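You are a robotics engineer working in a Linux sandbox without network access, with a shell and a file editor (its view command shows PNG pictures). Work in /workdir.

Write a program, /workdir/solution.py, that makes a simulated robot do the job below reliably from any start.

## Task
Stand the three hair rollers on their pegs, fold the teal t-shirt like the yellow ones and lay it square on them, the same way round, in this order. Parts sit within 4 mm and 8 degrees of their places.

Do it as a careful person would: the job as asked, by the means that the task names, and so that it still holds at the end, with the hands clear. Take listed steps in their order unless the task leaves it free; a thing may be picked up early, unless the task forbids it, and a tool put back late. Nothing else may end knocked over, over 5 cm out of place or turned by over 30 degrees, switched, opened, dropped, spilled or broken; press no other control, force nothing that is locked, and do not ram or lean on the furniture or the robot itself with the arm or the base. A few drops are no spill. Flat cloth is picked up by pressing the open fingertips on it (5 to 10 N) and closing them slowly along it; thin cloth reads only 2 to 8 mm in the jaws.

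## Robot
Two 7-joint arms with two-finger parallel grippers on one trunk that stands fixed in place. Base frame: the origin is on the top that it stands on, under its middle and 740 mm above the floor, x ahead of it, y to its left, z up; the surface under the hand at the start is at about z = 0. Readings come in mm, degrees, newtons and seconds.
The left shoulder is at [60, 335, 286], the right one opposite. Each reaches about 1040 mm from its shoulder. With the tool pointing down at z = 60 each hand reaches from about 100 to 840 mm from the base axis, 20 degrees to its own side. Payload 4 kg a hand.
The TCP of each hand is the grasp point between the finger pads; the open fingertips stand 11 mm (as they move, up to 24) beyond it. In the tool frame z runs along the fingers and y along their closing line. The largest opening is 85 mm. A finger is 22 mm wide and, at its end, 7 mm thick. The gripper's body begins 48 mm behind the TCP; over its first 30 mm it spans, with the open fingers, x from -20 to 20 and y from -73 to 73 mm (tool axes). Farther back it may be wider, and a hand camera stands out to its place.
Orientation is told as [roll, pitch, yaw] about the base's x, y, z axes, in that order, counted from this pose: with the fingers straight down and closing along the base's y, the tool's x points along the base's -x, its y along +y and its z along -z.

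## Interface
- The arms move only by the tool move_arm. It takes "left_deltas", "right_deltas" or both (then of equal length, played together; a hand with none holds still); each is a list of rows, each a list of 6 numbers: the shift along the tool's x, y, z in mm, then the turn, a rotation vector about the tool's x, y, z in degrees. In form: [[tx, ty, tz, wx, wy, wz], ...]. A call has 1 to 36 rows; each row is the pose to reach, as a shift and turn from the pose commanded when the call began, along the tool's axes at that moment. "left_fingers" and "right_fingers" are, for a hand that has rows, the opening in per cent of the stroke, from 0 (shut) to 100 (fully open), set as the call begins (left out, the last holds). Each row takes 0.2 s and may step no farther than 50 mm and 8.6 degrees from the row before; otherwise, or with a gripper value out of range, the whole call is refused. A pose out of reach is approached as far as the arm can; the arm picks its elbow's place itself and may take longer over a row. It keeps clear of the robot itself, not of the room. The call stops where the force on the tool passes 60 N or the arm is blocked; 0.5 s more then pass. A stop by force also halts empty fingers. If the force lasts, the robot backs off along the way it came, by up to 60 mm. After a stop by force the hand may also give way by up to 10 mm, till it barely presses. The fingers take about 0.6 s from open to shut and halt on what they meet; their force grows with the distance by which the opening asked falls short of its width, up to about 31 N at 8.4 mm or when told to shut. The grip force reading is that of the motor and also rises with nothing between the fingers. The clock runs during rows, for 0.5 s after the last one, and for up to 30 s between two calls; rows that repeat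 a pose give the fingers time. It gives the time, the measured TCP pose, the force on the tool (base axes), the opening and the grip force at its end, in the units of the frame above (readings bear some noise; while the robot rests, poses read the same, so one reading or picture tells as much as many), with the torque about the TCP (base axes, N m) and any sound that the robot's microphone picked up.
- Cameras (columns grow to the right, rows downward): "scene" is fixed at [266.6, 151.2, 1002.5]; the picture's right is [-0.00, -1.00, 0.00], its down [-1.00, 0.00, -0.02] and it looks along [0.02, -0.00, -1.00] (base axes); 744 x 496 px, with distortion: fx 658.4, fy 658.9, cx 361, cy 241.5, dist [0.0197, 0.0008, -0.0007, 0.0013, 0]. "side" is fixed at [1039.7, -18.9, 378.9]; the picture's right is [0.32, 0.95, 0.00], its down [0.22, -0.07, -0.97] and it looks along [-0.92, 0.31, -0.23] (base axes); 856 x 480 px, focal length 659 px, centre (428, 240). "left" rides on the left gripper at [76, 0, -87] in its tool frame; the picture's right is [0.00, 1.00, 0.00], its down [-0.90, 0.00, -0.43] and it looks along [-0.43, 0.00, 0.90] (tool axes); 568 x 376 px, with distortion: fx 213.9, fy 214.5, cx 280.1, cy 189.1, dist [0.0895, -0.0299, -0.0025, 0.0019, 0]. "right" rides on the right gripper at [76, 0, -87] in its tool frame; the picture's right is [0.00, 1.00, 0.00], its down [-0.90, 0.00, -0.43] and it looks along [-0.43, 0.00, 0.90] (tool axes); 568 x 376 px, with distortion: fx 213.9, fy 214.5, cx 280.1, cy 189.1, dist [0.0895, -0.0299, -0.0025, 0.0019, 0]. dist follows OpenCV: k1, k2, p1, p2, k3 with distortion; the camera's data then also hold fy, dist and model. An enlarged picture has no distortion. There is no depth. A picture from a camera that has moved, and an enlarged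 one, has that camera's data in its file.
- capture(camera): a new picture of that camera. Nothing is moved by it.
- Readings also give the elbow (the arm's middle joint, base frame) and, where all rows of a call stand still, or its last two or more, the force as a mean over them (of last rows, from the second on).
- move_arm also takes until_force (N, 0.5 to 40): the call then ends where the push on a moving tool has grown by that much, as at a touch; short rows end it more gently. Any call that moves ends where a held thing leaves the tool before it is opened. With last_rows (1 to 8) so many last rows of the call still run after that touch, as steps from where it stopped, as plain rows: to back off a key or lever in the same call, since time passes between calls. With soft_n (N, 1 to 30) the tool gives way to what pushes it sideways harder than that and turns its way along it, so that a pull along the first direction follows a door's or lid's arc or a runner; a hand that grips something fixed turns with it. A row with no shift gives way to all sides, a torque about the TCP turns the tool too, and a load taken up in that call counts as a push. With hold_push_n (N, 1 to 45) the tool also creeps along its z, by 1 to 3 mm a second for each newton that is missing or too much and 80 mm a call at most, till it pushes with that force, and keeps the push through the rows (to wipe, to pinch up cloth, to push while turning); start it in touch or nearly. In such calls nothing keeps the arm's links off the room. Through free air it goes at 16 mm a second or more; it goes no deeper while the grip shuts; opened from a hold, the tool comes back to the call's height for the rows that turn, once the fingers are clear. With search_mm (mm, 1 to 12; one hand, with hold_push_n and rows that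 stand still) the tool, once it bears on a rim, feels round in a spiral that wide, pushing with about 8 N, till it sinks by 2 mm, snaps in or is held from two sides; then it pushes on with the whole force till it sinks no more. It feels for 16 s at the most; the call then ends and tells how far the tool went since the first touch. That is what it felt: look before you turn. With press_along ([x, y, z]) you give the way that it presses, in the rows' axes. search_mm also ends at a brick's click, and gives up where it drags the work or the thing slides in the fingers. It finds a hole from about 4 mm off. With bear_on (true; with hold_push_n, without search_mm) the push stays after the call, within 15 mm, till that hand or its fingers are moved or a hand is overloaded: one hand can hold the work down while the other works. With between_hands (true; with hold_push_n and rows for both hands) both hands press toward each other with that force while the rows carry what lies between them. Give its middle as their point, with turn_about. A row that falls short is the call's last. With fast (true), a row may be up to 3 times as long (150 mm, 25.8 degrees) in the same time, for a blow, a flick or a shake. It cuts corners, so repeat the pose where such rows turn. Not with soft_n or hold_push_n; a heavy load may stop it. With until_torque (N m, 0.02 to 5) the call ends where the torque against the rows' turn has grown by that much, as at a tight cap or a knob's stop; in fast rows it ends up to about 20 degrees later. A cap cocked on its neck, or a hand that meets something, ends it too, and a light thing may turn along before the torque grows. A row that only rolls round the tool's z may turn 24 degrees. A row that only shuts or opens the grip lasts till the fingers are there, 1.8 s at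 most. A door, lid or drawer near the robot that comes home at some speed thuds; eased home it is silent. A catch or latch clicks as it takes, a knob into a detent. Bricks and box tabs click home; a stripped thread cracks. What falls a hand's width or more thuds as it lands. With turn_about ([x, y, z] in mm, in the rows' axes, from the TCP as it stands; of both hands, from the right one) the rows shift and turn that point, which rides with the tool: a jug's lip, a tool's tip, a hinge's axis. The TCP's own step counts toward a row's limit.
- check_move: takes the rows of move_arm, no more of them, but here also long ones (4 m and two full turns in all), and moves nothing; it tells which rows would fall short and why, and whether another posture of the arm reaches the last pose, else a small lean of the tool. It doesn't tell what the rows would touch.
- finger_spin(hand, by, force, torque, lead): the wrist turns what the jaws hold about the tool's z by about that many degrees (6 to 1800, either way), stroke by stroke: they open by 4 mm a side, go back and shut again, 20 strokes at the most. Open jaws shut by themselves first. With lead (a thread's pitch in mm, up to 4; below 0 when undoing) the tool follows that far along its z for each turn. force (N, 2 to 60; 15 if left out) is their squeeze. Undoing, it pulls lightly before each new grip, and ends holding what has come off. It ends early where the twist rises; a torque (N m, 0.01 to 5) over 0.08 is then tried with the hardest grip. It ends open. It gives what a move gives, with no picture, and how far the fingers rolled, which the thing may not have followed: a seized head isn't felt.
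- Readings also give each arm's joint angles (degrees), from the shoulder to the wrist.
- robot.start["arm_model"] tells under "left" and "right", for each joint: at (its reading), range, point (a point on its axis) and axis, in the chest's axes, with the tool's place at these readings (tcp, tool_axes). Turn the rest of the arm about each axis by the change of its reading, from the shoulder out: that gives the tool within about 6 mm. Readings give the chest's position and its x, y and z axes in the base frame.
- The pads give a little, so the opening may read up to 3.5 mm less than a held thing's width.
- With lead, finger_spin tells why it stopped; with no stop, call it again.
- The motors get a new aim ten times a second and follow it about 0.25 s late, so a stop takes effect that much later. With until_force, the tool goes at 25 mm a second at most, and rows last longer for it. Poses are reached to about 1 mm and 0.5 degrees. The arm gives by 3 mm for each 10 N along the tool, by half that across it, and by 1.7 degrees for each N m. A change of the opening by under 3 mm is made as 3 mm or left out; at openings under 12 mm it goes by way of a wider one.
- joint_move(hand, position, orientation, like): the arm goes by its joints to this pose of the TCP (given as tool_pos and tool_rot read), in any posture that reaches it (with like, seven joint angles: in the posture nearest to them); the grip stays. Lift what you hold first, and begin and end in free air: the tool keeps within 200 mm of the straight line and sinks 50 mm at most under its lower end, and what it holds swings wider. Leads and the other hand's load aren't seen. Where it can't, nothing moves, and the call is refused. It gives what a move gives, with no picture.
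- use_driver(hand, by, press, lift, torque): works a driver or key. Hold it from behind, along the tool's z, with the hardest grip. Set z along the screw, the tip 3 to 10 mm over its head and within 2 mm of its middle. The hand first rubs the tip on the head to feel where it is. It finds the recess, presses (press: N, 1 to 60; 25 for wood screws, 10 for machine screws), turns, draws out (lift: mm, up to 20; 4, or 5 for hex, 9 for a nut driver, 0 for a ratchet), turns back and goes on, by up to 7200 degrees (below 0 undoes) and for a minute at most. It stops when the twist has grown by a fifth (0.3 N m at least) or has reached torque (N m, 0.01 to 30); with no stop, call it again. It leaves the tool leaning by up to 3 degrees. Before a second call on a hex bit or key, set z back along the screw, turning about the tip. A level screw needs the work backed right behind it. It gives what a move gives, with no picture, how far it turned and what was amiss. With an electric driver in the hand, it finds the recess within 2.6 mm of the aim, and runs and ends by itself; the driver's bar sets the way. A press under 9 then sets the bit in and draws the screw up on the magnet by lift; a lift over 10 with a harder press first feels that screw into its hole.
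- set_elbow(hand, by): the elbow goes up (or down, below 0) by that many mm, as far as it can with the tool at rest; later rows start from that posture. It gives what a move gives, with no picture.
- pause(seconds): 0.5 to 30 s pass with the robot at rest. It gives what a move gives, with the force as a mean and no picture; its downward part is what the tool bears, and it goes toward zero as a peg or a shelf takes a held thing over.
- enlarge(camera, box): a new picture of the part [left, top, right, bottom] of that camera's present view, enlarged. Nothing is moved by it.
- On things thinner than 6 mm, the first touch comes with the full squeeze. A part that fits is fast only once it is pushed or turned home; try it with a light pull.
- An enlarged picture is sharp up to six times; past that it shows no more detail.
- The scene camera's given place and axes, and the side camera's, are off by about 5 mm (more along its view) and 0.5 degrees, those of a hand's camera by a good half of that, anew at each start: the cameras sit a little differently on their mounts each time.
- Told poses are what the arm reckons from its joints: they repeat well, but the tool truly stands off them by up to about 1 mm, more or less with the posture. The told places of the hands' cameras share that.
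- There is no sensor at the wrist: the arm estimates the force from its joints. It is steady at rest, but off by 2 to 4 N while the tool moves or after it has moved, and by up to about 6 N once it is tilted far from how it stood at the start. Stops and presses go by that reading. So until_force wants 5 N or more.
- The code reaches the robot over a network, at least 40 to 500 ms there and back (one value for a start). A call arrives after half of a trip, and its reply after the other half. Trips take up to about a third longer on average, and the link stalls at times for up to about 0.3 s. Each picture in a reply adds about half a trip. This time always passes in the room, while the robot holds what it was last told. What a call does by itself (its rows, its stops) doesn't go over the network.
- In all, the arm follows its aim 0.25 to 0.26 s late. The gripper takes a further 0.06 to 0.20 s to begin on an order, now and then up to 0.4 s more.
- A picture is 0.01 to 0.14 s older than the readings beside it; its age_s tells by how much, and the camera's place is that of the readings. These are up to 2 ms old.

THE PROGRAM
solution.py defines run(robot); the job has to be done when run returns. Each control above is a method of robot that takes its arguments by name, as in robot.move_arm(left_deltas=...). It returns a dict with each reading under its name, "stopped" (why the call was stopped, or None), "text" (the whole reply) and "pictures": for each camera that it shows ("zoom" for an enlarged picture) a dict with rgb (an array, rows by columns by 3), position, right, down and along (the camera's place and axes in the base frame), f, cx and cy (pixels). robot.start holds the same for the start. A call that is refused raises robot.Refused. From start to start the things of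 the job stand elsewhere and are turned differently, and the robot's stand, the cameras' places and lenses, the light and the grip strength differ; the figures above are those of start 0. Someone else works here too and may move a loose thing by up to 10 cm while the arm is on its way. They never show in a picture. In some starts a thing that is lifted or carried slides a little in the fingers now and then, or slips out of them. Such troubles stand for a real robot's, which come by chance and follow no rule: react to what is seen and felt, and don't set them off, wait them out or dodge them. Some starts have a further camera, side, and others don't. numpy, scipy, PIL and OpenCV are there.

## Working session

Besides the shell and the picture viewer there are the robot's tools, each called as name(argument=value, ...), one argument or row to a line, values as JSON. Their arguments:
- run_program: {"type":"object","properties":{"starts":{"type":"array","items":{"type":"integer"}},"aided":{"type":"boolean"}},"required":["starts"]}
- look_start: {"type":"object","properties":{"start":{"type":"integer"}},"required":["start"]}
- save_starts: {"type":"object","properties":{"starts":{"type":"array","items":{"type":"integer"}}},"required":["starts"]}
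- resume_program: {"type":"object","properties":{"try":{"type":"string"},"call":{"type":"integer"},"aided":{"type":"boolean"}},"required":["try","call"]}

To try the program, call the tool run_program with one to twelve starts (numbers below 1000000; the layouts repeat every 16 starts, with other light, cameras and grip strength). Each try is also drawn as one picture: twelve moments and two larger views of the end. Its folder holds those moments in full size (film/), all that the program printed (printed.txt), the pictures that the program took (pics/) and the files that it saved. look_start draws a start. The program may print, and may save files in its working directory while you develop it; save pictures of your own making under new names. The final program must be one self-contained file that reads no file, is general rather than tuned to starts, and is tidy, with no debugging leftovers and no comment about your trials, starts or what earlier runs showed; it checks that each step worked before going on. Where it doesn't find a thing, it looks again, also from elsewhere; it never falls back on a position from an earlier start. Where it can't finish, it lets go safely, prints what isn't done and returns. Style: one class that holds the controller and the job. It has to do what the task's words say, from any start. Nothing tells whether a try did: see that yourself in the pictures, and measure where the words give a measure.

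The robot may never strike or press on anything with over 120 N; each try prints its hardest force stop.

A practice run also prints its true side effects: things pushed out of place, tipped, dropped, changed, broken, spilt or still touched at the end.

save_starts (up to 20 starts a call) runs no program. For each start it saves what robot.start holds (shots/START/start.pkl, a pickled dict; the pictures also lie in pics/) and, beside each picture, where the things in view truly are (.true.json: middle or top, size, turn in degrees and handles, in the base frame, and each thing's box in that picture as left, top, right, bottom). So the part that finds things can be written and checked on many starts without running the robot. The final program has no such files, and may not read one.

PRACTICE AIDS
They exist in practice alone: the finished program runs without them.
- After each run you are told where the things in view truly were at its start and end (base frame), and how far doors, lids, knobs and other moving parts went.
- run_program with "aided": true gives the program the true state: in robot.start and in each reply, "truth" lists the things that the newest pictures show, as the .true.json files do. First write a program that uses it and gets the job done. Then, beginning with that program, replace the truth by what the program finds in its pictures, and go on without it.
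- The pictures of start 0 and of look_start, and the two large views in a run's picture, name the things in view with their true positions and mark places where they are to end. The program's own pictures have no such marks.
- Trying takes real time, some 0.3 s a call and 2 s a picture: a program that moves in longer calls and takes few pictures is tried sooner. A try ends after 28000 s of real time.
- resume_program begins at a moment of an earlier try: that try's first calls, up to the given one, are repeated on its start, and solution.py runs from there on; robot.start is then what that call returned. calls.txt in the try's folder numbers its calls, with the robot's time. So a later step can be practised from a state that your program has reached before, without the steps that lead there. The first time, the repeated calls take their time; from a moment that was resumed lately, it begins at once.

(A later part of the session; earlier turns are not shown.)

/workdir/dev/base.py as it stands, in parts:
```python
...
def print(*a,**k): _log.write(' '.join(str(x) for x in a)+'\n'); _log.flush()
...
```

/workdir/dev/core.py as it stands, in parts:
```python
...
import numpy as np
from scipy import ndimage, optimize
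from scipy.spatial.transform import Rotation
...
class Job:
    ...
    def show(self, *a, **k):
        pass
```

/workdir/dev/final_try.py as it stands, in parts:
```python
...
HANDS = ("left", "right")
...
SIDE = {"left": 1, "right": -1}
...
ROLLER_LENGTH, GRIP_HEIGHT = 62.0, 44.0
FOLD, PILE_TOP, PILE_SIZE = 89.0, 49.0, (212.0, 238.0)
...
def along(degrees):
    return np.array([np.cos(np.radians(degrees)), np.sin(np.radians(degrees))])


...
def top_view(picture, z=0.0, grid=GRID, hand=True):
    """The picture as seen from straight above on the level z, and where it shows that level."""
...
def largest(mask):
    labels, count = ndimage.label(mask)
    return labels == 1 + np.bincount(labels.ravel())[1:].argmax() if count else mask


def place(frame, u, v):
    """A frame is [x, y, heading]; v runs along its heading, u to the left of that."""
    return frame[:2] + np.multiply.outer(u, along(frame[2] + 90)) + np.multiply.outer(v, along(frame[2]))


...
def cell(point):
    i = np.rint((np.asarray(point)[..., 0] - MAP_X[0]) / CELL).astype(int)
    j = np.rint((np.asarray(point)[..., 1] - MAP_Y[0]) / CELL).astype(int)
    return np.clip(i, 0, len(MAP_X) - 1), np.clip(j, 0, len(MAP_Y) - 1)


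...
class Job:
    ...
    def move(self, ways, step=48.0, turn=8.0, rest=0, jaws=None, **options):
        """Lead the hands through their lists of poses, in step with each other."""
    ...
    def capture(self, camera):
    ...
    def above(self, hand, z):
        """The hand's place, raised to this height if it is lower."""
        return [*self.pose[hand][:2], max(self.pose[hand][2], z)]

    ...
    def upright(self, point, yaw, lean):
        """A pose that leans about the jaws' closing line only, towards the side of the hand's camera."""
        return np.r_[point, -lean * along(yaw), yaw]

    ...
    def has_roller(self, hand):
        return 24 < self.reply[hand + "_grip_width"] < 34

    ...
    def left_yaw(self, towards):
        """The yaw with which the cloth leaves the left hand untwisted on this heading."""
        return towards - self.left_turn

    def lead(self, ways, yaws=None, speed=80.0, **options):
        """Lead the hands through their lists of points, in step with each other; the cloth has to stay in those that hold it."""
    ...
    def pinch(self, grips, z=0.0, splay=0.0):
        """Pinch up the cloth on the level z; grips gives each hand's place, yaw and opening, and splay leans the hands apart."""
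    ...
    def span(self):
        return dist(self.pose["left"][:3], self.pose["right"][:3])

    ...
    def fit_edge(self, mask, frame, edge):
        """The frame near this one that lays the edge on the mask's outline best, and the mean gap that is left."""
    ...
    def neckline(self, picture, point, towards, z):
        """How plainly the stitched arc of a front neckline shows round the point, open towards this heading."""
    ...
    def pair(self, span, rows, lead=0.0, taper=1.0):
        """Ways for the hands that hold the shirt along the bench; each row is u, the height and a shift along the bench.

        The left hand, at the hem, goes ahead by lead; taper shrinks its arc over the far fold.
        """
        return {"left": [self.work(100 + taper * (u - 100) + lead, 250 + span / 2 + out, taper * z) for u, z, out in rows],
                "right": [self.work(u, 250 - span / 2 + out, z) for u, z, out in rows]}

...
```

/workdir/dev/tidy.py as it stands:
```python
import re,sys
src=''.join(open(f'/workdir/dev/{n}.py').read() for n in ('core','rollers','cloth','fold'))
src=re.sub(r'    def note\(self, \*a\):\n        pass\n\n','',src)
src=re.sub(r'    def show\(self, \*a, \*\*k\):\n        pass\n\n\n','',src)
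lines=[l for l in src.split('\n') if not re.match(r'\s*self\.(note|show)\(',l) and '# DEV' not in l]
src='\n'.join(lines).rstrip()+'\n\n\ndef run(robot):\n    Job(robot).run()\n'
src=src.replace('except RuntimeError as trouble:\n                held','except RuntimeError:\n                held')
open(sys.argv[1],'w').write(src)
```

```bash
cd /workdir; sed -n 520,1000p dev/final_try.py
```

```text
        if not all(map(self.holds, self.holding)):
            raise RuntimeError("the shirt slipped out")
        return done

    def holds(self, hand, least=0.6):
        return least < self.reply[hand + "_grip_width"] < 30

    def pinch(self, grips, z=0.0, splay=0.0):
        """Pinch up the cloth on the level z; grips gives each hand's place, yaw and opening, and splay leans the hands apart."""
        down, ways = {}, {}
        for hand, (point, yaw, _) in grips.items():
            down[hand] = pose = self.level(hand, [*point, z], yaw, -splay * SIDE[hand])
            lean = np.radians(pose[3:5])
            pose[:3] += [*(-13 * lean), 23 * np.cos(np.hypot(*lean)) + 11 * np.sin(np.hypot(*lean))]
            over = drawn_back(pose, 110)
            ways[hand] = [self.line(hand, [over[:3]], yaw)[0], over, pose + 26 * UP]
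        if not self.move(ways, step=110, turn=22, jaws={h: grip[2] for h, grip in grips.items()}):
            raise RuntimeError("the hands did not get to the shirt")
        self.move(down, step=13)
        self.move({h: [self.pose[h] + k * UP for k in (1.2, 2.4, 3.6)] for h in grips}, jaws={h: 0 for h in grips})
        self.holding |= set(grips)
        if all(self.holds(h, 2.2) for h in grips):
            return True
        self.release(grips, 60, 70)
        return False

    def release(self, hands, opening=50.0, rise=0.0):
        """Open the jaws and draw back along the fingers."""
        self.holding -= set(hands)
        self.move({h: [drawn_back(self.pose[h], k) for k in (0.5, 1, 2 + rise / 4, 2 + rise)] for h in hands},
                  step=100, jaws={h: opening for h in hands})

    def is_clear(self, points):
        """Whether these places are on the table and off the pile, the roller board and the robot's feet."""
        first, last = self.stand[0][0], self.stand[2][0]
        pile, board = np.abs(local(self.pile, points)), np.abs(local(np.r_[self.stand[1][0], heading(last - first)], points))
        feet = np.min([np.linalg.norm(points - self.shoulder[hand][:2], axis=-1) for hand in HANDS], axis=0)
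        return (((points > [95, -380]) & (points < [535 + self.shift[0], 600])).all(-1) & (feet > 140)
                & ((pile[0] > 135) | (pile[1] > 155)) & ((board[0] > 95) | (board[1] > 260)))

    def tip(self, mask, direction, inset=16.0):
        """A place just inside the cloth's farthest tip in this direction, and the heading that leads inwards from it."""
        points = GRID[mask & self.is_clear(GRID)]
        if len(points) < 300:
            raise RuntimeError("the shirt is not in view")
        reach = points @ direction
        end = points[(reach > reach.max() - 4) & (np.linalg.norm(points - points[reach.argmax()], axis=1) < 20)].mean(0)
        inward = unit(points[np.linalg.norm(points - end, axis=1) < 50].mean(0) - end)
        return end + inset * inward, heading(inward)

    def look_from(self, hand, view):
        """The shirt's outline as the hand's camera shows it from this point."""
        if dist(self.pose[hand][:3], view) > 10:
            self.lead({hand: [self.above(hand, 220), view]}, {hand: -180}, 110, rest=1, jaws={hand: 85})
        return self.see_shirt(hand)

    def pinch_tip(self, hand, point, inward, z=0.0):
        yaw = self.near_yaw(hand, point, inward, self.outward_yaw(hand, point))
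        if hand == "left":
            self.left_turn = round(inward - yaw) % 360
        return self.pinch({hand: (point, yaw, 38)}, z)

    def put_down(self):
        """Lower what the hands still hold onto the middle of the bench and let it go."""
        self.holding = set(filter(self.holds, self.holding))
        low = [h for h in HANDS if h not in self.holding and self.pose[h][2] < 250]
        if low:
            self.release(low, 60, 90)
        if len(self.holding) == 2:
            self.move({h: self.line(h, [self.above(h, 300), [430, y, 420]], -180) for h, y in zip(HANDS, (280, 20))})
            self.release(["left"], 85)
        for hand in list(self.holding):
            other = OTHER[hand]
            self.move({other: self.line(other, [self.above(other, 330), PARK[other]], -180)})
            self.move({hand: self.line(hand, [self.above(hand, 300), [470, 60, 600], self.work(0, 260, 110)], -180)})
            self.release([hand], 85, 90)

    # ---- cloth: unfolding

    def hang_and_pass(self, hand, aside=0.0):
        """Let the shirt hang from the hand, draw its low end over the table and take that with the other hand."""
        other, left = OTHER[hand], hand == "left"
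        start, end = np.array([[465.0, -60.0], [490.0, 455.0]] if left else [[490.0, 280.0], [155.0, -10.0]])
        height, view = (695, [420, 10, 340]) if left else (670, [430, 250, 340])
        yaws = [self.left_yaw(-95) if left else self.outward_yaw(hand, p) for p in (start, end)]
        self.lead({hand: [self.above(hand, 250), [*start, height]], other: [self.above(other, 330), PARK[other]]},
                  {hand: yaws[0], other: -180}, jaws={other: 85})
        top = self.pose[hand]
        self.move({hand: [top - 70 * UP, top, top, top - 70 * UP, top]}, step=140, turn=25, rest=2)
        if not self.lead({hand: [[*(start + s * (end - start)), z] for s, z in ((0.08, 590), (0.7, 330), (1, 310))],
                          other: [PARK[other], PARK[other], view]}, {hand: yaws[1]}, 55):
            raise RuntimeError("the arms were in each other's way")
        for inset in (16, 22, 30):
            point, inward = self.tip(self.look_from(other, view), along(heading(start - end) + aside), inset)
            if dist(point, end) < 175:
                raise RuntimeError("the shirt hangs in a bunch")
            if self.pinch_tip(other, point, inward):
                return
        raise RuntimeError("the tip of the shirt was missed")

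    def span(self):
        return dist(self.pose["left"][:3], self.pose["right"][:3])

    def keep_in(self, hand):
        """Bring the hands near each other and leave the shirt to this one."""
        self.lead({"left": [[450, 320, 400]], "right": [[420, 30, 400]]}, {"right": -160})
        self.release([OTHER[hand]], 70)

    def stretch(self):
        """Hold the shirt up taut in front of the robot; gives how far apart the hands are then."""
        half, middle = min(220, self.span() / 2), [480, 150, 470] + 0.8 * self.shift
        self.lead({h: [self.above(h, 220), middle + [0, SIDE[h] * half, 0]] for h in HANDS}, {"left": self.left_yaw(-90), "right": -150})
        self.lead({h: [middle + [0, SIDE[h] * 280, 0]] for h in HANDS}, speed=2.5, until_force=6)
        return self.span()

    def draw_out(self):
        """Draw the stretched shirt onto the table, free the right hand and look.

        Gives the outline, the frame of the sleeve that trails, and on which side of the shirt that is: 1 for the side
        that the left hand holds at the hem, -1 if the left hand holds a sleeve, 0 if no sleeve is plain to see.
        """
        half = self.span() / 2 - 6
        ways = {"left": [[500, 150 + half, 400], [350, 345, 230], [220, 280, 125]],
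                "right": [[500, 150 - half, 400], [350, -150, 230], [185, -175, 130]]}
        self.lead({h: way + self.shift for h, way in ways.items()}, speed=45)
        self.release(["right"], 70)
        self.lead({"left": [[220, 262, 190] + self.shift], "right": [self.above("right", 230)]})
        mask = self.look_from("right", [440, 70, 380] + 0.8 * self.shift)
        end, _ = self.tip(mask, along(0), 0)
        frame, gap = self.fit_edge(mask, frame_through(end, 268, 355, -42), SHOULDER[:-4])
        _, mirrored_gap = self.fit_edge(mask, frame_through(end, -268, 355, 42), SHOULDER[:-4] * [-1, 1])
        if gap < min(7, mirrored_gap - 2.5) and end[0] - self.shift[0] > 405 and self.is_clear(place(frame, 114, 400)):
            return mask, frame, 1
        return mask, frame, -1 if mirrored_gap < min(7.5, gap - 2.5) else 0

    def pick_up(self):
        """Take the shirt by a tip that lies on the bare table, or off the pile."""
        for mask in itertools.chain([self.shirt], (largest(self.mask(picture, "teal", 4.0)) for picture in self.views())):
            if mask[cell(self.pile[:2])]:
                hand = self.nearer_hand(self.pile[:2])
                self.park(OTHER[hand])
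                if not self.pinch_tip(hand, place(self.pile, 55, -70), self.pile[2], PILE_TOP + 16):
                    self.pinch_tip(hand, self.pile[:2], self.pile[2], PILE_TOP + 4)
                return
            points = GRID[mask & self.is_clear(GRID)]
            if len(points) > 600:
                break
        else:
            raise RuntimeError("the teal shirt was not found")
        middle = GRID[mask].mean(0)
        end = max(points, key=lambda point: dist(point, middle))
        hand = "left" if end[0] < 200 and end[1] > 60 or end[1] > 330 else "right"
        self.lead({OTHER[hand]: [PARK[OTHER[hand]]]}, {OTHER[hand]: -180}, 110)
        for inset in (20, 30, 50):
            if self.pinch_tip(hand, *self.tip(mask, unit(end - middle), inset)):
                return
            mask = self.look_from(hand, [max(middle[0] - 40, 250), middle[1], 380])

    def unfold(self):
        """Go from grip to grip until the left hand has a hem corner and the right one the shoulder of that side; then lay the shirt open.

        The lowest tip of the hanging shirt leads to two opposite corners; what trails from those tells which they are.
        """
        by_corners = False
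        for aside in (0, 0, 0, 30, -30, 0, 30, -30):
            if "left" not in self.holding:
                self.hang_and_pass("right", aside)
                if not by_corners:
                    self.keep_in("left")
            passed_back = "right" not in self.holding
            if passed_back:
                self.hang_and_pass("left", aside)
            by_corners = self.stretch() > 500
            if not by_corners:
                self.keep_in("right" if passed_back else "left")
                continue
            mask, frame, side = self.draw_out()
            if side == 1:
                shoulder = self.border(mask, place(frame, 114, 380), along(frame[2])) - 22 * along(frame[2])
                if self.pinch({"right": (shoulder, frame[2], 38)}):
                    self.lead({"left": [[240, 280, 300] + self.shift, [430, 300, 430] + self.shift / 2],
                               "right": [self.above("right", 200), [340, -10, 430] + self.shift / 2]},
                              {"left": self.left_yaw(-110), "right": -110}, 60)
                    return self.turn_over(self.hold_up(402), 40)
            elif (side or passed_back) and self.pinch_tip("right", *self.tip(mask, along(-25))):
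                self.release(["left"], 70)
        raise RuntimeError("the shirt's corners were not found")

    # ---- cloth: seeing it on the table

    def work(self, u, v, z):
        return [*place(self.bench, u, v), z]

    def survey(self):
        """The shirt's outline on the map, from two looks of the left hand."""
        teal, best = np.zeros(GRID.shape[:2], bool), np.full(GRID.shape[:2], np.inf)
        self.lead({h: [self.above(h, 250)] for h in HANDS}, speed=110, jaws={h: 85 for h in HANDS})
        self.reset_postures()
        for point in (self.work(14, 339, 400), self.work(-12, 140, 290)):
            self.lead({"left": [point], "right": [PARK["right"]]}, {"left": self.bench[2] - 187, "right": -180}, 110, rest=1)
            self.last_look = picture = self.capture("left")
            slant = np.linalg.norm(GRID - picture["position"][:2], axis=-1) / picture["position"][2]
            better = top_view(picture, 4.0)[1] & (slant < best)
            teal[better], best[better] = self.mask(picture, "teal", 4.0)[better], slant[better]
        self.shirt = ndimage.binary_fill_holes(largest(ndimage.binary_closing(teal, iterations=3)))
        return self.shirt

    def fit_edge(self, mask, frame, edge):
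        """The frame near this one that lays the edge on the mask's outline best, and the mean gap that is left."""
        gap = np.minimum((ndimage.distance_transform_edt(mask) + ndimage.distance_transform_edt(~mask) - 0.5) * CELL, 14)
        middle = edge.mean(0)
        du, dv = (a.ravel() for a in np.meshgrid(np.arange(-66, 67, 3.0), np.arange(-54, 55, 3.0)))
        middles = place(frame, middle[0] + du, middle[1] + dv)
        turns = np.arange(-24, 25, 3.0)
        gaps = np.array([gap[cell(middles[:, None] + place(np.array([0, 0, frame[2] + t]), *(edge - middle).T))].mean(1) for t in turns])
        i, k = np.unravel_index((gaps + (du ** 2 + dv ** 2) / 5000 + turns[:, None] ** 2 / 800).argmin(), gaps.shape)
        return frame_through(middles[k], *middle, frame[2] + turns[i]), gaps[i, k]

    def fit_box(self, mask, near):
        """The frame (middle, heading near this one), width and length of the rectangle that fits the mask."""
        points = GRID[mask]

        def bounds(h):
            return np.percentile(local(np.array([0, 0, h]), points), [2, 98], axis=1)
        h = min(near + np.arange(-44, 45), key=lambda h: np.diff(bounds(h), axis=0).prod())
        low, high = bounds(h)
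        return np.r_[place(np.array([0, 0, h]), *(low + high) / 2), h], *((high - low) / 0.96)

    def centred(self, mask, top):
        """The shirt's frame, shifted so that its middle line runs between the two tips of the collar."""
        patch = mask[cell(place(top, *np.meshgrid(np.arange(-90, 91), np.arange(425, 500))))]
        edge = ndimage.gaussian_filter1d(patch.argmin(0).astype(float), 2)
        return np.r_[place(top, (edge[:65].argmax() - 90 + edge[116:].argmax() + 26) / 2, 0), top[2]]

    def border(self, mask, start, direction):
        """Where the cloth ends, going from a place on it in this direction."""
        way = start + np.outer(np.arange(0, 300), direction)
        return way[np.argmin(np.r_[mask[cell(way)][:-1], False])]

    def enlarge(self, picture, point, reach):
        """A sharper picture of the square round the point."""
        pixels = project(picture, point + reach * np.array([[1, 1, 0], [1, -1, 0], [-1, 1, 0], [-1, -1, 0]]))
        size = np.array(picture["rgb"].shape[1::-1])
        box = np.r_[np.clip(pixels.min(0), 0, size - 40), np.clip(pixels.max(0), 40, size)]
        return self.robot.enlarge(camera=picture["camera"], box=[int(v) for v in box])["pictures"]["zoom"]

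    def neckline(self, picture, point, towards, z):
        """How plainly the stitched arc of a front neckline shows round the point, open towards this heading."""
        steps = np.arange(-110.0, 111.0)
        rgb, _ = top_view(picture, z, place(np.r_[point, towards], *np.meshgrid(steps, steps)), hand=False)
        level = cv2.GaussianBlur(np.log(rgb[..., 1] + np.float32(5)), (0, 0), 1.3)
        shifts = np.stack(np.meshgrid(np.arange(-24, 25, 1.5), np.arange(-15, 25, 1.5)), -1).reshape(-1, 1, 2)
        rays = along(np.linspace(-140, -25, 48)).T
        scores = []
        for radii in itertools.product((55, 60, 65), (50, 57, 63)):
            inner, on, outer = (cv2.remap(level, *np.moveaxis(110 + shifts + rays * np.add(radii, d), -1, 0).astype(np.float32), cv2.INTER_LINEAR)
                                for d in (-5.5, 0, 5.5))
            dark = np.clip(np.minimum(inner, outer) - on, -0.03, 0.06).reshape(len(shifts), 8, -1).mean(2)
            scores.append(np.sort(dark, 1)[:, 2:6].mean(1).max())
        return 100 * max(scores)

    def frontness(self, top):
        """How plainly the front neckline shows on the shirt that was just surveyed; top is its frame at the collar."""
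        zoom = self.enlarge(self.last_look, np.r_[place(top, 0, 430), 4], 95)
        return self.neckline(zoom, place(top, 0, 460), top[2], 4)

    def look_at_pile(self, point):
        hand = self.nearer_hand(point)
        ways = {h: self.line(h, [self.above(h, 250), [point[0] - 20, point[1], 380] if h == hand else PARK[h]], -180) for h in HANDS}
        ways[hand][-1][3:5] = 0
        self.move(ways, step=110, turn=22, rest=1, jaws={hand: 85})
        return self.capture(hand)

    def find_pile(self):
        """Look at the yellow shirts from above; their frame heads from the collar to the fold."""
        def hints():
            if self.pile is not None:
                yield self.pile[:2]
            for picture in self.views():
                yield from self.blobs(self.mask(picture, "yellow", PILE_TOP), 6000, 90000)[:1]
        for hint in hints():
            for _ in range(3):
                picture = self.look_at_pile(hint)
                mask = ndimage.binary_fill_holes(largest(self.mask(picture, "yellow", PILE_TOP - 4)))
                if mask.sum() * CELL ** 2 < 6000:
                    break
                frame, width, length = self.fit_box(mask, 0 if self.pile is None else self.pile[2])
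                if dist(hint, frame[:2]) < 45 and 180 < min(width, length) and max(width, length) < 260:
                    if self.pile is None:
                        zoom = self.enlarge(picture, np.r_[frame[:2], PILE_TOP], 150)
                        ends = {h: self.neckline(zoom, frame[:2] - 100 * along(h), h + 180, PILE_TOP - 2) for h in frame[2] + [0, 90, 180, -90]}
                        frame[2] = max(ends, key=ends.get)
                    self.pile = frame
                    return
                hint = frame[:2]
        raise RuntimeError("the yellow shirts were not found")

    # ---- cloth: folding

    def choose_bench(self):
        """The shirt is folded between the arms, or farther out and crosswise where it would sweep over the rollers."""
        self.bench, self.shift = np.array([75.0, 75.0, 7.0]), np.zeros(3)
        if local(self.bench, self.stand[1][0])[0] < 150:
            self.bench, self.shift = np.array([400.0, -95.0, 90.0]), np.array([110.0, 90.0, 0.0])

    def pair(self, span, rows, lead=0.0, taper=1.0):
        """Ways for the hands that hold the shirt along the bench; each row is u, the height and a shift along the bench.

        The left hand, at the hem, goes ahead by lead; taper shrinks its arc over the far fold.
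        """
        return {"left": [self.work(100 + taper * (u - 100) + lead, 250 + span / 2 + out, taper * z) for u, z, out in rows],
                "right": [self.work(u, 250 - span / 2 + out, z) for u, z, out in rows]}

    def hold_up(self, length):
        """Bring the held edge of this length over the bench and draw it just taut; gives the span of the hands."""
        rows = [(-100, 430, 50)]
        self.lead(self.pair(min(self.span(), length - 10), rows), {"left": self.left_yaw(self.bench[2] - 180), "right": self.bench[2] - 180}, 60)
        slack = self.lead(self.pair(length + 20, rows), speed=2.5, until_force=5)
        return self.span() - (0 if slack else 10)

    def lift(self, near, far, opening):
        """Lift the shirt with the right hand at its shoulder and the left one at its hem; gives the span of the hands."""
        clear = GRID[self.is_clear(GRID)]
        near, far = (clear[np.linalg.norm(clear - point, axis=1).argmin()] for point in (near, far))
        yaw, self.left_turn = heading(far - near) - 180, 0
        if not self.pinch({"right": (near, yaw, 40), "left": (far, yaw, opening)}):
            raise RuntimeError("the shirt's edge was missed")
        self.lead({"right": [[*near, 200]], "left": [[*far, 200]]}, speed=60)
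        return self.hold_up(max(dist(near, far), 380))

    def lay(self, ways, speed):
        """Lead both hands down to the table and let the cloth go there."""
        if not self.lead(ways, None, speed, rest=1):
            raise RuntimeError("the hands did not get down to the table")
        self.release(HANDS, 40, 90)

    def turn_over(self, span, lead):
        """Draw the shirt, which hangs between the hands, onto the table from the right."""
        self.lead(self.pair(span, [(-280, 445, 20)], lead), speed=55, rest=3)
        self.lay(self.pair(span, [(-260, 400, 15), (-100, 235, 6), (70, 70, 0), (106, 34, 0)], lead), 36)

    def lay_strip(self, span):
        """Draw the far side of the hanging shirt onto the table and lay the middle back over it, with the near side under."""
        self.lead(self.pair(span, [(-200, 430, 35)]), speed=55, rest=3)
        self.lead(self.pair(span, [(-160, 388, 35), (20, 258, 35), (122, 194, 35)], taper=0.96), speed=30, rest=2)
        self.lay(self.pair(span, [(72, 190, 32), (25, 163, 30), (-47, 99, 26), (-81, 40, 24)], taper=0.96), 24)

    def fold_sides(self, slack):
        """Turn the shirt over until it lies smooth with its front up, and fold both sides under; False if it does not lie open."""
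        before = np.inf
        for flips in range(7):
            mask = self.survey()
            if mask.sum() * CELL ** 2 < 70000 or mask[cell(self.pile[:2])]:
                return False
            frame = frame_through(GRID[mask].mean(0), 40, 245, self.bench[2] + 180)
            (top, top_gap), (hem, hem_gap) = self.fit_edge(mask, frame, SHOULDER[22:]), self.fit_edge(mask, frame, HEM)
            length = dist(place(top, FOLD, 440), place(hem, FOLD, 0))
            if top_gap > 6.5 or flips == 6:
                return False
            top = self.centred(mask, top)
            front = self.frontness(top)
            up, down = along(top[2]), -along(hem[2])
            if (front > 3.6 or front > max(before + 0.6, 2.6 - flips / 6)) and max(top_gap - 1, hem_gap) < 3.2 + slack + flips / 2 and 410 < length < 480:
                self.lay_strip(self.lift(self.border(mask, place(top, FOLD, 390), up) - 24 * up,
                                         self.border(mask, place(hem, FOLD - 4, 60), down) - 24 * down, 50))
                return True
            corner = place(hem, 150, 28) if hem_gap < 4.5 else self.tip(mask, along(self.bench[2] - 50), 22)[0]
            self.turn_over(self.lift(self.border(mask, place(top, 120, 380), up) - 22 * up, corner, 44), 35)
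            before = front

    def check_strip(self, mask, slack):
        """The frame of the folded strip, with its origin at the collar, if it is straight, of the right width and front up."""
        frame, width, length = self.fit_box(mask, self.bench[2])
        u, v = local(frame, GRID[mask])
        rows = [u[np.abs(v - at) < 10] for at in np.linspace(50 - length / 2, length / 2 - 30, 16)]
        crooked = np.abs(np.array([(-row.min(), row.max()) for row in rows if len(row)]) - FOLD - 1).max()
        frame[:2] = place(frame, 0, np.percentile(v, 0.3))
        top = self.centred(mask, frame_through(frame[:2], 0, 470, frame[2] + 180))
        off, front = abs(local(frame, place(top, 0, 456))[0]), self.frontness(top)
        return frame if max(crooked, off) < 15 + 4 * slack and 430 < length < 495 and front > 2.2 - slack / 2 else None

    def move_to_pile(self, strip):
        """Lift the strip by its middle, so that it hangs folded in half, and lay it on the pile."""
        pile = frame_through(place(self.pile, 0, 105), 0, 105, self.pile[2] + 2)  # the far flap spreads more than the near one
        left = np.sign(along(pile[2])[0])
        sides = {"left": left, "right": -left}

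        def carry(frame, rows, speed, spread=FOLD - 15, **options):
            """Each row is v, the height, the hands' lean towards the collar and their lean apart, which keeps the side flaps shut."""
            ways = {hand: [self.within_reach(hand, np.r_[place(frame, side * spread, v), z,
                                                         -place(frame * [0, 0, 1], side * apart, lean), frame[2] - 270])
                           for v, z, lean, apart in rows] for hand, side in sides.items()}
            return self.move(ways, step=speed, **options) and all(map(self.holds, self.holding))

        middle = 242
        if not self.pinch({h: (place(strip, (FOLD - 19) * side, middle), strip[2] - 270, 50) for h, side in sides.items()}, 1, 12 * left):
            return False
        halfway = (np.r_[place(strip, 0, middle), strip[2]] + np.r_[place(pile, 0, -135), pile[2]]) / 2
        if not (carry(strip, [(middle, 135, 0, 22), (middle, 305, 0, 30)], 32)
                and carry(halfway, [(0, 325, 0, 34)], 45) and carry(pile, [(-135, 308, 0, 40)], 45, rest=4)):
            raise RuntimeError("the shirt did not get to the pile")
        carry(pile, [(-124, 273, 0, 40), (-73, 223, 5, 40), (29, 137, 15, 33), (106, 74, 25, 16)], 28, rest=1)
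        self.release(HANDS, 44, 64)
        carry(pile, [(0, 235, 0, 14)], 48, spread=115)
        return True

    def lies_on_pile(self):
        """Whether the folded shirt covers the pile squarely, with nothing sticking out and its collar over their collars."""
        picture, z = self.look_at_pile(self.pile[:2]), PILE_TOP + 17
        mask = ndimage.binary_fill_holes(largest(self.mask(picture, "teal", z)))
        if not mask.any():
            return False
        outer, body = (np.percentile(local(self.pile, GRID[mask]), [cut, 100 - cut], axis=1) for cut in (0.05, 2))
        body += 0.021 * (body - body[::-1])
        edges = np.outer([-0.5, 0.5], PILE_SIZE)
        misfit = max(np.abs(outer - edges).max(), np.abs(body - edges).max(), np.abs(np.diff(outer, axis=0) - PILE_SIZE).max())
        zoom = self.enlarge(picture, np.r_[self.pile[:2], z], 160)
        front = self.neckline(zoom, place(self.pile, 0, -118), self.pile[2] + 180, z)
        uncovered = self.mask(picture, "yellow", PILE_TOP).sum() * CELL ** 2
        return misfit < 25 and np.abs(outer - body).max() < 15 and front > 2 and uncovered < 5000

    def do_shirt(self):
        self.choose_bench()
        self.find_pile()
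        strips = 0
        while self.reply["time"] < LAST_ROUND:
            try:
                if self.holding:
                    self.unfold()
                if not self.fold_sides(strips):
                    self.pick_up()
                    continue
                mask = self.survey()
                if mask.sum() * CELL ** 2 < 40000:
                    continue
                strip = self.check_strip(mask, strips)
                strips += 1
                if strip is None:
                    frame, width, length = self.fit_box(mask, self.bench[2])
                    self.turn_over(self.lift(*(place(frame, 14 - width / 2, v) for v in (52 - length / 2, length / 2 - 26)), 40), 0)
                    continue
                self.find_pile()
                if self.move_to_pile(strip) and self.lies_on_pile():
                    return
                if self.reply["time"] > LAST_REFOLD:
                    break
            except RuntimeError:
                held = len(self.holding)
                self.holding = set(filter(self.holds, self.holding))
                if (held, len(self.holding)) != (2, 1):
                    self.put_down()
        raise RuntimeError("the teal shirt does not lie neatly folded on the pile")

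    # ---- the job

    def run(self):
        left_to_do = ["stand the hair rollers on their pegs", "fold the teal shirt onto the yellow ones"]
        try:
            self.reset_postures()
            self.do_rollers()
            left_to_do.pop(0)
            self.do_shirt()
            left_to_do = ["keep the hair rollers on their pegs"]
            self.do_rollers()
        except (RuntimeError, self.robot.Refused) as trouble:
            print(f"Not done: {'; '.join(left_to_do)} ({trouble})")
            self.put_down()
        for hand in HANDS:
            self.park(hand)


def run(robot):
    Job(robot).run()
```

```bash
cd /workdir; awk 'length>135 {print FILENAME": "FNR": "length": "$0}' dev/core.py dev/rollers.py dev/cloth.py dev/fold.py | grep -v "self.note\|self.show\|# DEV"; python3 -m pyflakes dev/final_try.py 2>&1 | head; grep -n "def see_shirt" -A6 dev/core.py; nproc
```

```text
dev/rollers.py: 141: 136:         """Carry the held roller to the bare peg, look at that once more, and push the roller down over it; gives whether it went on."""
dev/rollers.py: 154: 150:         if not self.has_roller(hand) or not self.move({hand: [self.upright([*peg, GRIP_HEIGHT + z], yaw, lean) for z in (118, 82)]}, step=30, rest=1):
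dev/cloth.py: 124: 137:         self.lead({h: [self.above(h, 220), middle + [0, SIDE[h] * half, 0]] for h in HANDS}, {"left": self.left_yaw(-90), "right": -150})
dev/cloth.py: 174: 138:         """Go from grip to grip until the left hand has a hem corner and the right one the shoulder of that side; then lay the shirt open.
dev/fold.py: 31: 137:         gaps = np.array([gap[cell(middles[:, None] + place(np.array([0, 0, frame[2] + t]), *(edge - middle).T))].mean(1) for t in turns])
dev/fold.py: 72: 146:             inner, on, outer = (cv2.remap(level, *np.moveaxis(110 + shifts + rays * np.add(radii, d), -1, 0).astype(np.float32), cv2.INTER_LINEAR)
dev/fold.py: 109: 144:                         ends = {h: self.neckline(zoom, frame[:2] - 100 * along(h), h + 180, PILE_TOP - 2) for h in frame[2] + [0, 90, 180, -90]}
dev/fold.py: 136: 145:         self.lead(self.pair(min(self.span(), length - 10), rows), {"left": self.left_yaw(self.bench[2] - 180), "right": self.bench[2] - 180}, 60)
dev/fold.py: 187: 154:             if (front > 3.6 or front > max(before + 0.6, 2.6 - flips / 6)) and max(top_gap - 1, hem_gap) < 3.2 + slack + flips / 2 and 410 < length < 480:
dev/fold.py: 222: 138:         if not self.pinch({h: (place(strip, (FOLD - 19) * side, middle), strip[2] - 270, 50) for h, side in sides.items()}, 1, 12 * left):
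python3.13: No module named pyflakes
326:    def see_shirt(self, camera):
327-        picture = self.capture(camera)
328-        mask = ndimage.binary_fill_holes(largest(self.mask(picture, "teal", 4.0)))
329-        self.show(top_view(picture, 4.0)[0], mask)
330-        return mask
331-
332-    def show(self, *a, **k):
2
```

```bash
cd /workdir; mkdir -p dev/old050; cp dev/core.py dev/rollers.py dev/cloth.py dev/fold.py dev/old050/
python3 - <<'E'
def rep(f,a,b):
    p=f'/workdir/dev/{f}.py'; s=open(p).read(); assert s.count(a)==1,(f,a,s.count(a)); open(p,'w').write(s.replace(a,b))
rep('rollers','"""Carry the held roller to the bare peg, look at that once more, and push the roller down over it; gives whether it went on."""','"""Carry the held roller to the bare peg, look once more, and push it down over the peg; gives whether it went on."""')
rep('rollers','''        if not self.has_roller(hand) or not self.move({hand: [self.upright([*peg, GRIP_HEIGHT + z], yaw, lean) for z in (118, 82)]}, step=30, rest=1):
''','''        approach = [self.upright([*peg, GRIP_HEIGHT + z], yaw, lean) for z in (118, 82)]
        if not self.has_roller(hand) or not self.move({hand: approach}, step=30, rest=1):
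''')
rep('cloth','''        self.lead({h: [self.above(h, 220), middle + [0, SIDE[h] * half, 0]] for h in HANDS}, {"left": self.left_yaw(-90), "right": -150})
''','''        self.lead({h: [self.above(h, 220), middle + [0, SIDE[h] * half, 0]] for h in HANDS},
                  {"left": self.left_yaw(-90), "right": -150})
''')
rep('cloth','"""Go from grip to grip until the left hand has a hem corner and the right one the shoulder of that side; then lay the shirt open.','"""Change grips until the left hand has a hem corner and the right one the shoulder of that side; then lay the shirt open.')
rep('fold','''        gaps = np.array([gap[cell(middles[:, None] + place(np.array([0, 0, frame[2] + t]), *(edge - middle).T))].mean(1) for t in turns])
''','''        edges = [place(np.array([0, 0, frame[2] + t]), *(edge - middle).T) for t in turns]
        gaps = np.array([gap[cell(middles[:, None] + points)].mean(1) for points in edges])
''')
rep('fold','''            inner, on, outer = (cv2.remap(level, *np.moveaxis(110 + shifts + rays * np.add(radii, d), -1, 0).astype(np.float32), cv2.INTER_LINEAR)
                                for d in (-5.5, 0, 5.5))
''','''            arcs = ((110 + shifts + rays * np.add(radii, d)).astype(np.float32) for d in (-5.5, 0, 5.5))
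            inner, on, outer = (cv2.remap(level, arc[..., 0], arc[..., 1], cv2.INTER_LINEAR) for arc in arcs)
''')
rep('fold','''                        ends = {h: self.neckline(zoom, frame[:2] - 100 * along(h), h + 180, PILE_TOP - 2) for h in frame[2] + [0, 90, 180, -90]}
''','''                        ends = {h: self.neckline(zoom, frame[:2] - 100 * along(h), h + 180, PILE_TOP - 2)
                                for h in frame[2] + [0, 90, 180, -90]}
''')
rep('fold','''        self.lead(self.pair(min(self.span(), length - 10), rows), {"left": self.left_yaw(self.bench[2] - 180), "right": self.bench[2] - 180}, 60)
''','''        yaw = self.bench[2] - 180
        self.lead(self.pair(min(self.span(), length - 10), rows), {"left": self.left_yaw(yaw), "right": yaw}, 60)
''')
rep('fold','''            if (front > 3.6 or front > max(before + 0.6, 2.6 - flips / 6)) and max(top_gap - 1, hem_gap) < 3.2 + slack + flips / 2 and 410 < length < 480:
''','''            front_up = front > 3.6 or front > max(before + 0.6, 2.6 - flips / 6)
            if front_up and max(top_gap - 1, hem_gap) < 3.2 + slack + flips / 2 and 410 < length < 480:
''')
rep('fold','''        if not self.pinch({h: (place(strip, (FOLD - 19) * side, middle), strip[2] - 270, 50) for h, side in sides.items()}, 1, 12 * left):
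''','''        grips = {hand: (place(strip, (FOLD - 19) * side, middle), strip[2] - 270, 50) for hand, side in sides.items()}
        if not self.pinch(grips, 1, 12 * left):
''')
rep('core','''        picture = self.capture(camera)
        mask = ndimage.binary_fill_holes(largest(self.mask(picture, "teal", 4.0)))
        self.show(top_view(picture, 4.0)[0], mask)
        return mask
''','''        return ndimage.binary_fill_holes(largest(self.mask(self.capture(camera), "teal", 4.0)))
''')
E
python3 dev/tidy.py /workdir/solution.py; python3 -m py_compile solution.py && echo ok; awk 'length>135' solution.py; grep -n "note\|show(\|DEV\|log(" solution.py
python3 - <<'E'
import ast,re
s=open('/workdir/solution.py').read(); t=ast.parse(s)
names=[n.name for n in ast.walk(t) if isinstance(n,ast.FunctionDef)]
for n in names:
    if len(re.findall(r'\b'+n+r'\b',s))<2: print('unused',n)
for n in re.findall(r'\b[A-Z][A-Z_]{2,}\b',s):
    if len(re.findall(r'\b'+n+r'\b',s))<2: print('unused const',n)
# unused locals
for f in ast.walk(t):
    if isinstance(f,ast.FunctionDef):
        st={n.id for n in ast.walk(f) if isinstance(n,ast.Name) and isinstance(n.ctx,ast.Store)}
        ld={n.id for n in ast.walk(f) if isinstance(n,ast.Name) and isinstance(n.ctx,ast.Load)}
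        if st-ld-{'_'}: print(f.name, st-ld)
# undefined names
import builtins
glob={n.id for n in ast.walk(t) if isinstance(n,ast.Name) and isinstance(n.ctx,ast.Store)}|set(names)|{a.arg for a in ast.walk(t) if isinstance(a,ast.arg)}|set(dir(builtins))|{'np','cv2','ndimage','optimize','Rotation','itertools','Job','trouble'}
print({n.id for n in ast.walk(t) if isinstance(n,ast.Name)}-glob)
print('optimize uses', s.count('optimize'))
E
python3 - <<'E'
import sys,pickle,numpy as np
sys.path.insert(0,'/workdir')
import importlib.util
def load(p):
    sp=importlib.util.spec_from_file_location('m',p); m=importlib.util.module_from_spec(sp); sp.loader.exec_module(m); return m
a=load('/workdir/solution.py'); b=load('/workdir/dev/final_try.py')
import glob
st=pickle.load(open(sorted(glob.glob('/workdir/shots/*/start.pkl'))[0],'rb'))
class R: start=st
pic=st['pictures']['scene']
for m in (a,b):
    j=m.Job(R); print(j.neckline(pic,np.array([300.,100.]),10,4))
    mask=np.linalg.norm(m.GRID-[300,100],axis=-1)<200
    print(j.fit_edge(mask,np.array([100.,100.,0]),m.SHOULDER))
E
```

```text
ok
82:    """log(red / green) and log(blue / green)."""
83:    logs = np.log(cv2.GaussianBlur(rgb.astype(np.float32), (0, 0), blur) + 2)
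334:        level = np.log(rgb[..., 1] + 6) if peg else np.log(np.maximum(rgb[..., 0] - rgb[..., 1], 0) + 6)
771:        level = cv2.GaussianBlur(np.log(rgb[..., 1] + np.float32(5)), (0, 0), 1.3)
unused __init__
unused const WARP_INVERSE_MAP
check_strip {'width'}
set()
optimize uses 1
4.3189993
(array([39.78230711, 91.23211317, -3.        ]), np.float64(8.266243906649867))
4.3189993
(array([39.78230711, 91.23211317, -3.        ]), np.float64(8.266243906649867))
```

```bash
cd /workdir; grep -n "optimize" dev/*.py | head; sed -i 's/from scipy import ndimage, optimize/from scipy import ndimage/' dev/core.py; grep -n "def check_strip" -A14 dev/fold.py
```

```text
dev/core.py:5:from scipy import ndimage, optimize
dev/final_try.py:5:from scipy import ndimage, optimize
dev/sol031.py:5:from scipy import ndimage, optimize
199:    def check_strip(self, mask, slack):
200-        """The frame of the folded strip, with its origin at the collar, if it is straight, of the right width and front up."""
201-        frame, width, length = self.fit_box(mask, self.bench[2])
202-        u, v = local(frame, GRID[mask])
203-        rows = [u[np.abs(v - at) < 10] for at in np.linspace(50 - length / 2, length / 2 - 30, 16)]
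204-        crooked = np.abs(np.array([(-row.min(), row.max()) for row in rows if len(row)]) - FOLD - 1).max()
205-        frame[:2] = place(frame, 0, np.percentile(v, 0.3))
206-        top = self.centred(mask, frame_through(frame[:2], 0, 470, frame[2] + 180))
207-        off, front = abs(local(frame, place(top, 0, 456))[0]), self.frontness(top)
208-        self.note("strip", frame, width, length, crooked, off, front)
209-        self.show(self.seen_rgb, mask, lines=[place(top, *COLLAR.T)])
210-        return frame if max(crooked, off) < 15 + 4 * slack and 430 < length < 495 and front > 2.2 - slack / 2 else None
211-
212-    def move_to_pile(self, strip):
213-        """Lift the strip by its middle, so that it hangs folded in half, and lay it on the pile."""
```

```bash
cd /workdir; sed -i '201s/frame, width, length/frame, _, length/; 208s/frame, width, length/frame, _, length/' dev/fold.py; python3 dev/tidy.py /workdir/solution.py; python3 -m py_compile solution.py && echo ok; cp solution.py dev/sol051.py; ls runs | sed 's/.*start//' | sort -n | uniq | tr '\n' ' '
```

```text
ok
0 1 2 3 4 5 6 7 8 9 10 11 12 13 14 15 16 17 18 19 20 21 22 23 24 25 27 29 31 32 33 34 35 36 37 38 39 40 41 45 47 48 49 51 52 53 55 56 57 58 61 62 64 66 69 70 71 72 73 75 77 78 79 80 81 82 83 84 87 88 90 92 93 94 98 100 101 104 105 107 108 110 120 136 152 168 184 200 201 202 205 206 207 209 211 213 214 216 
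```

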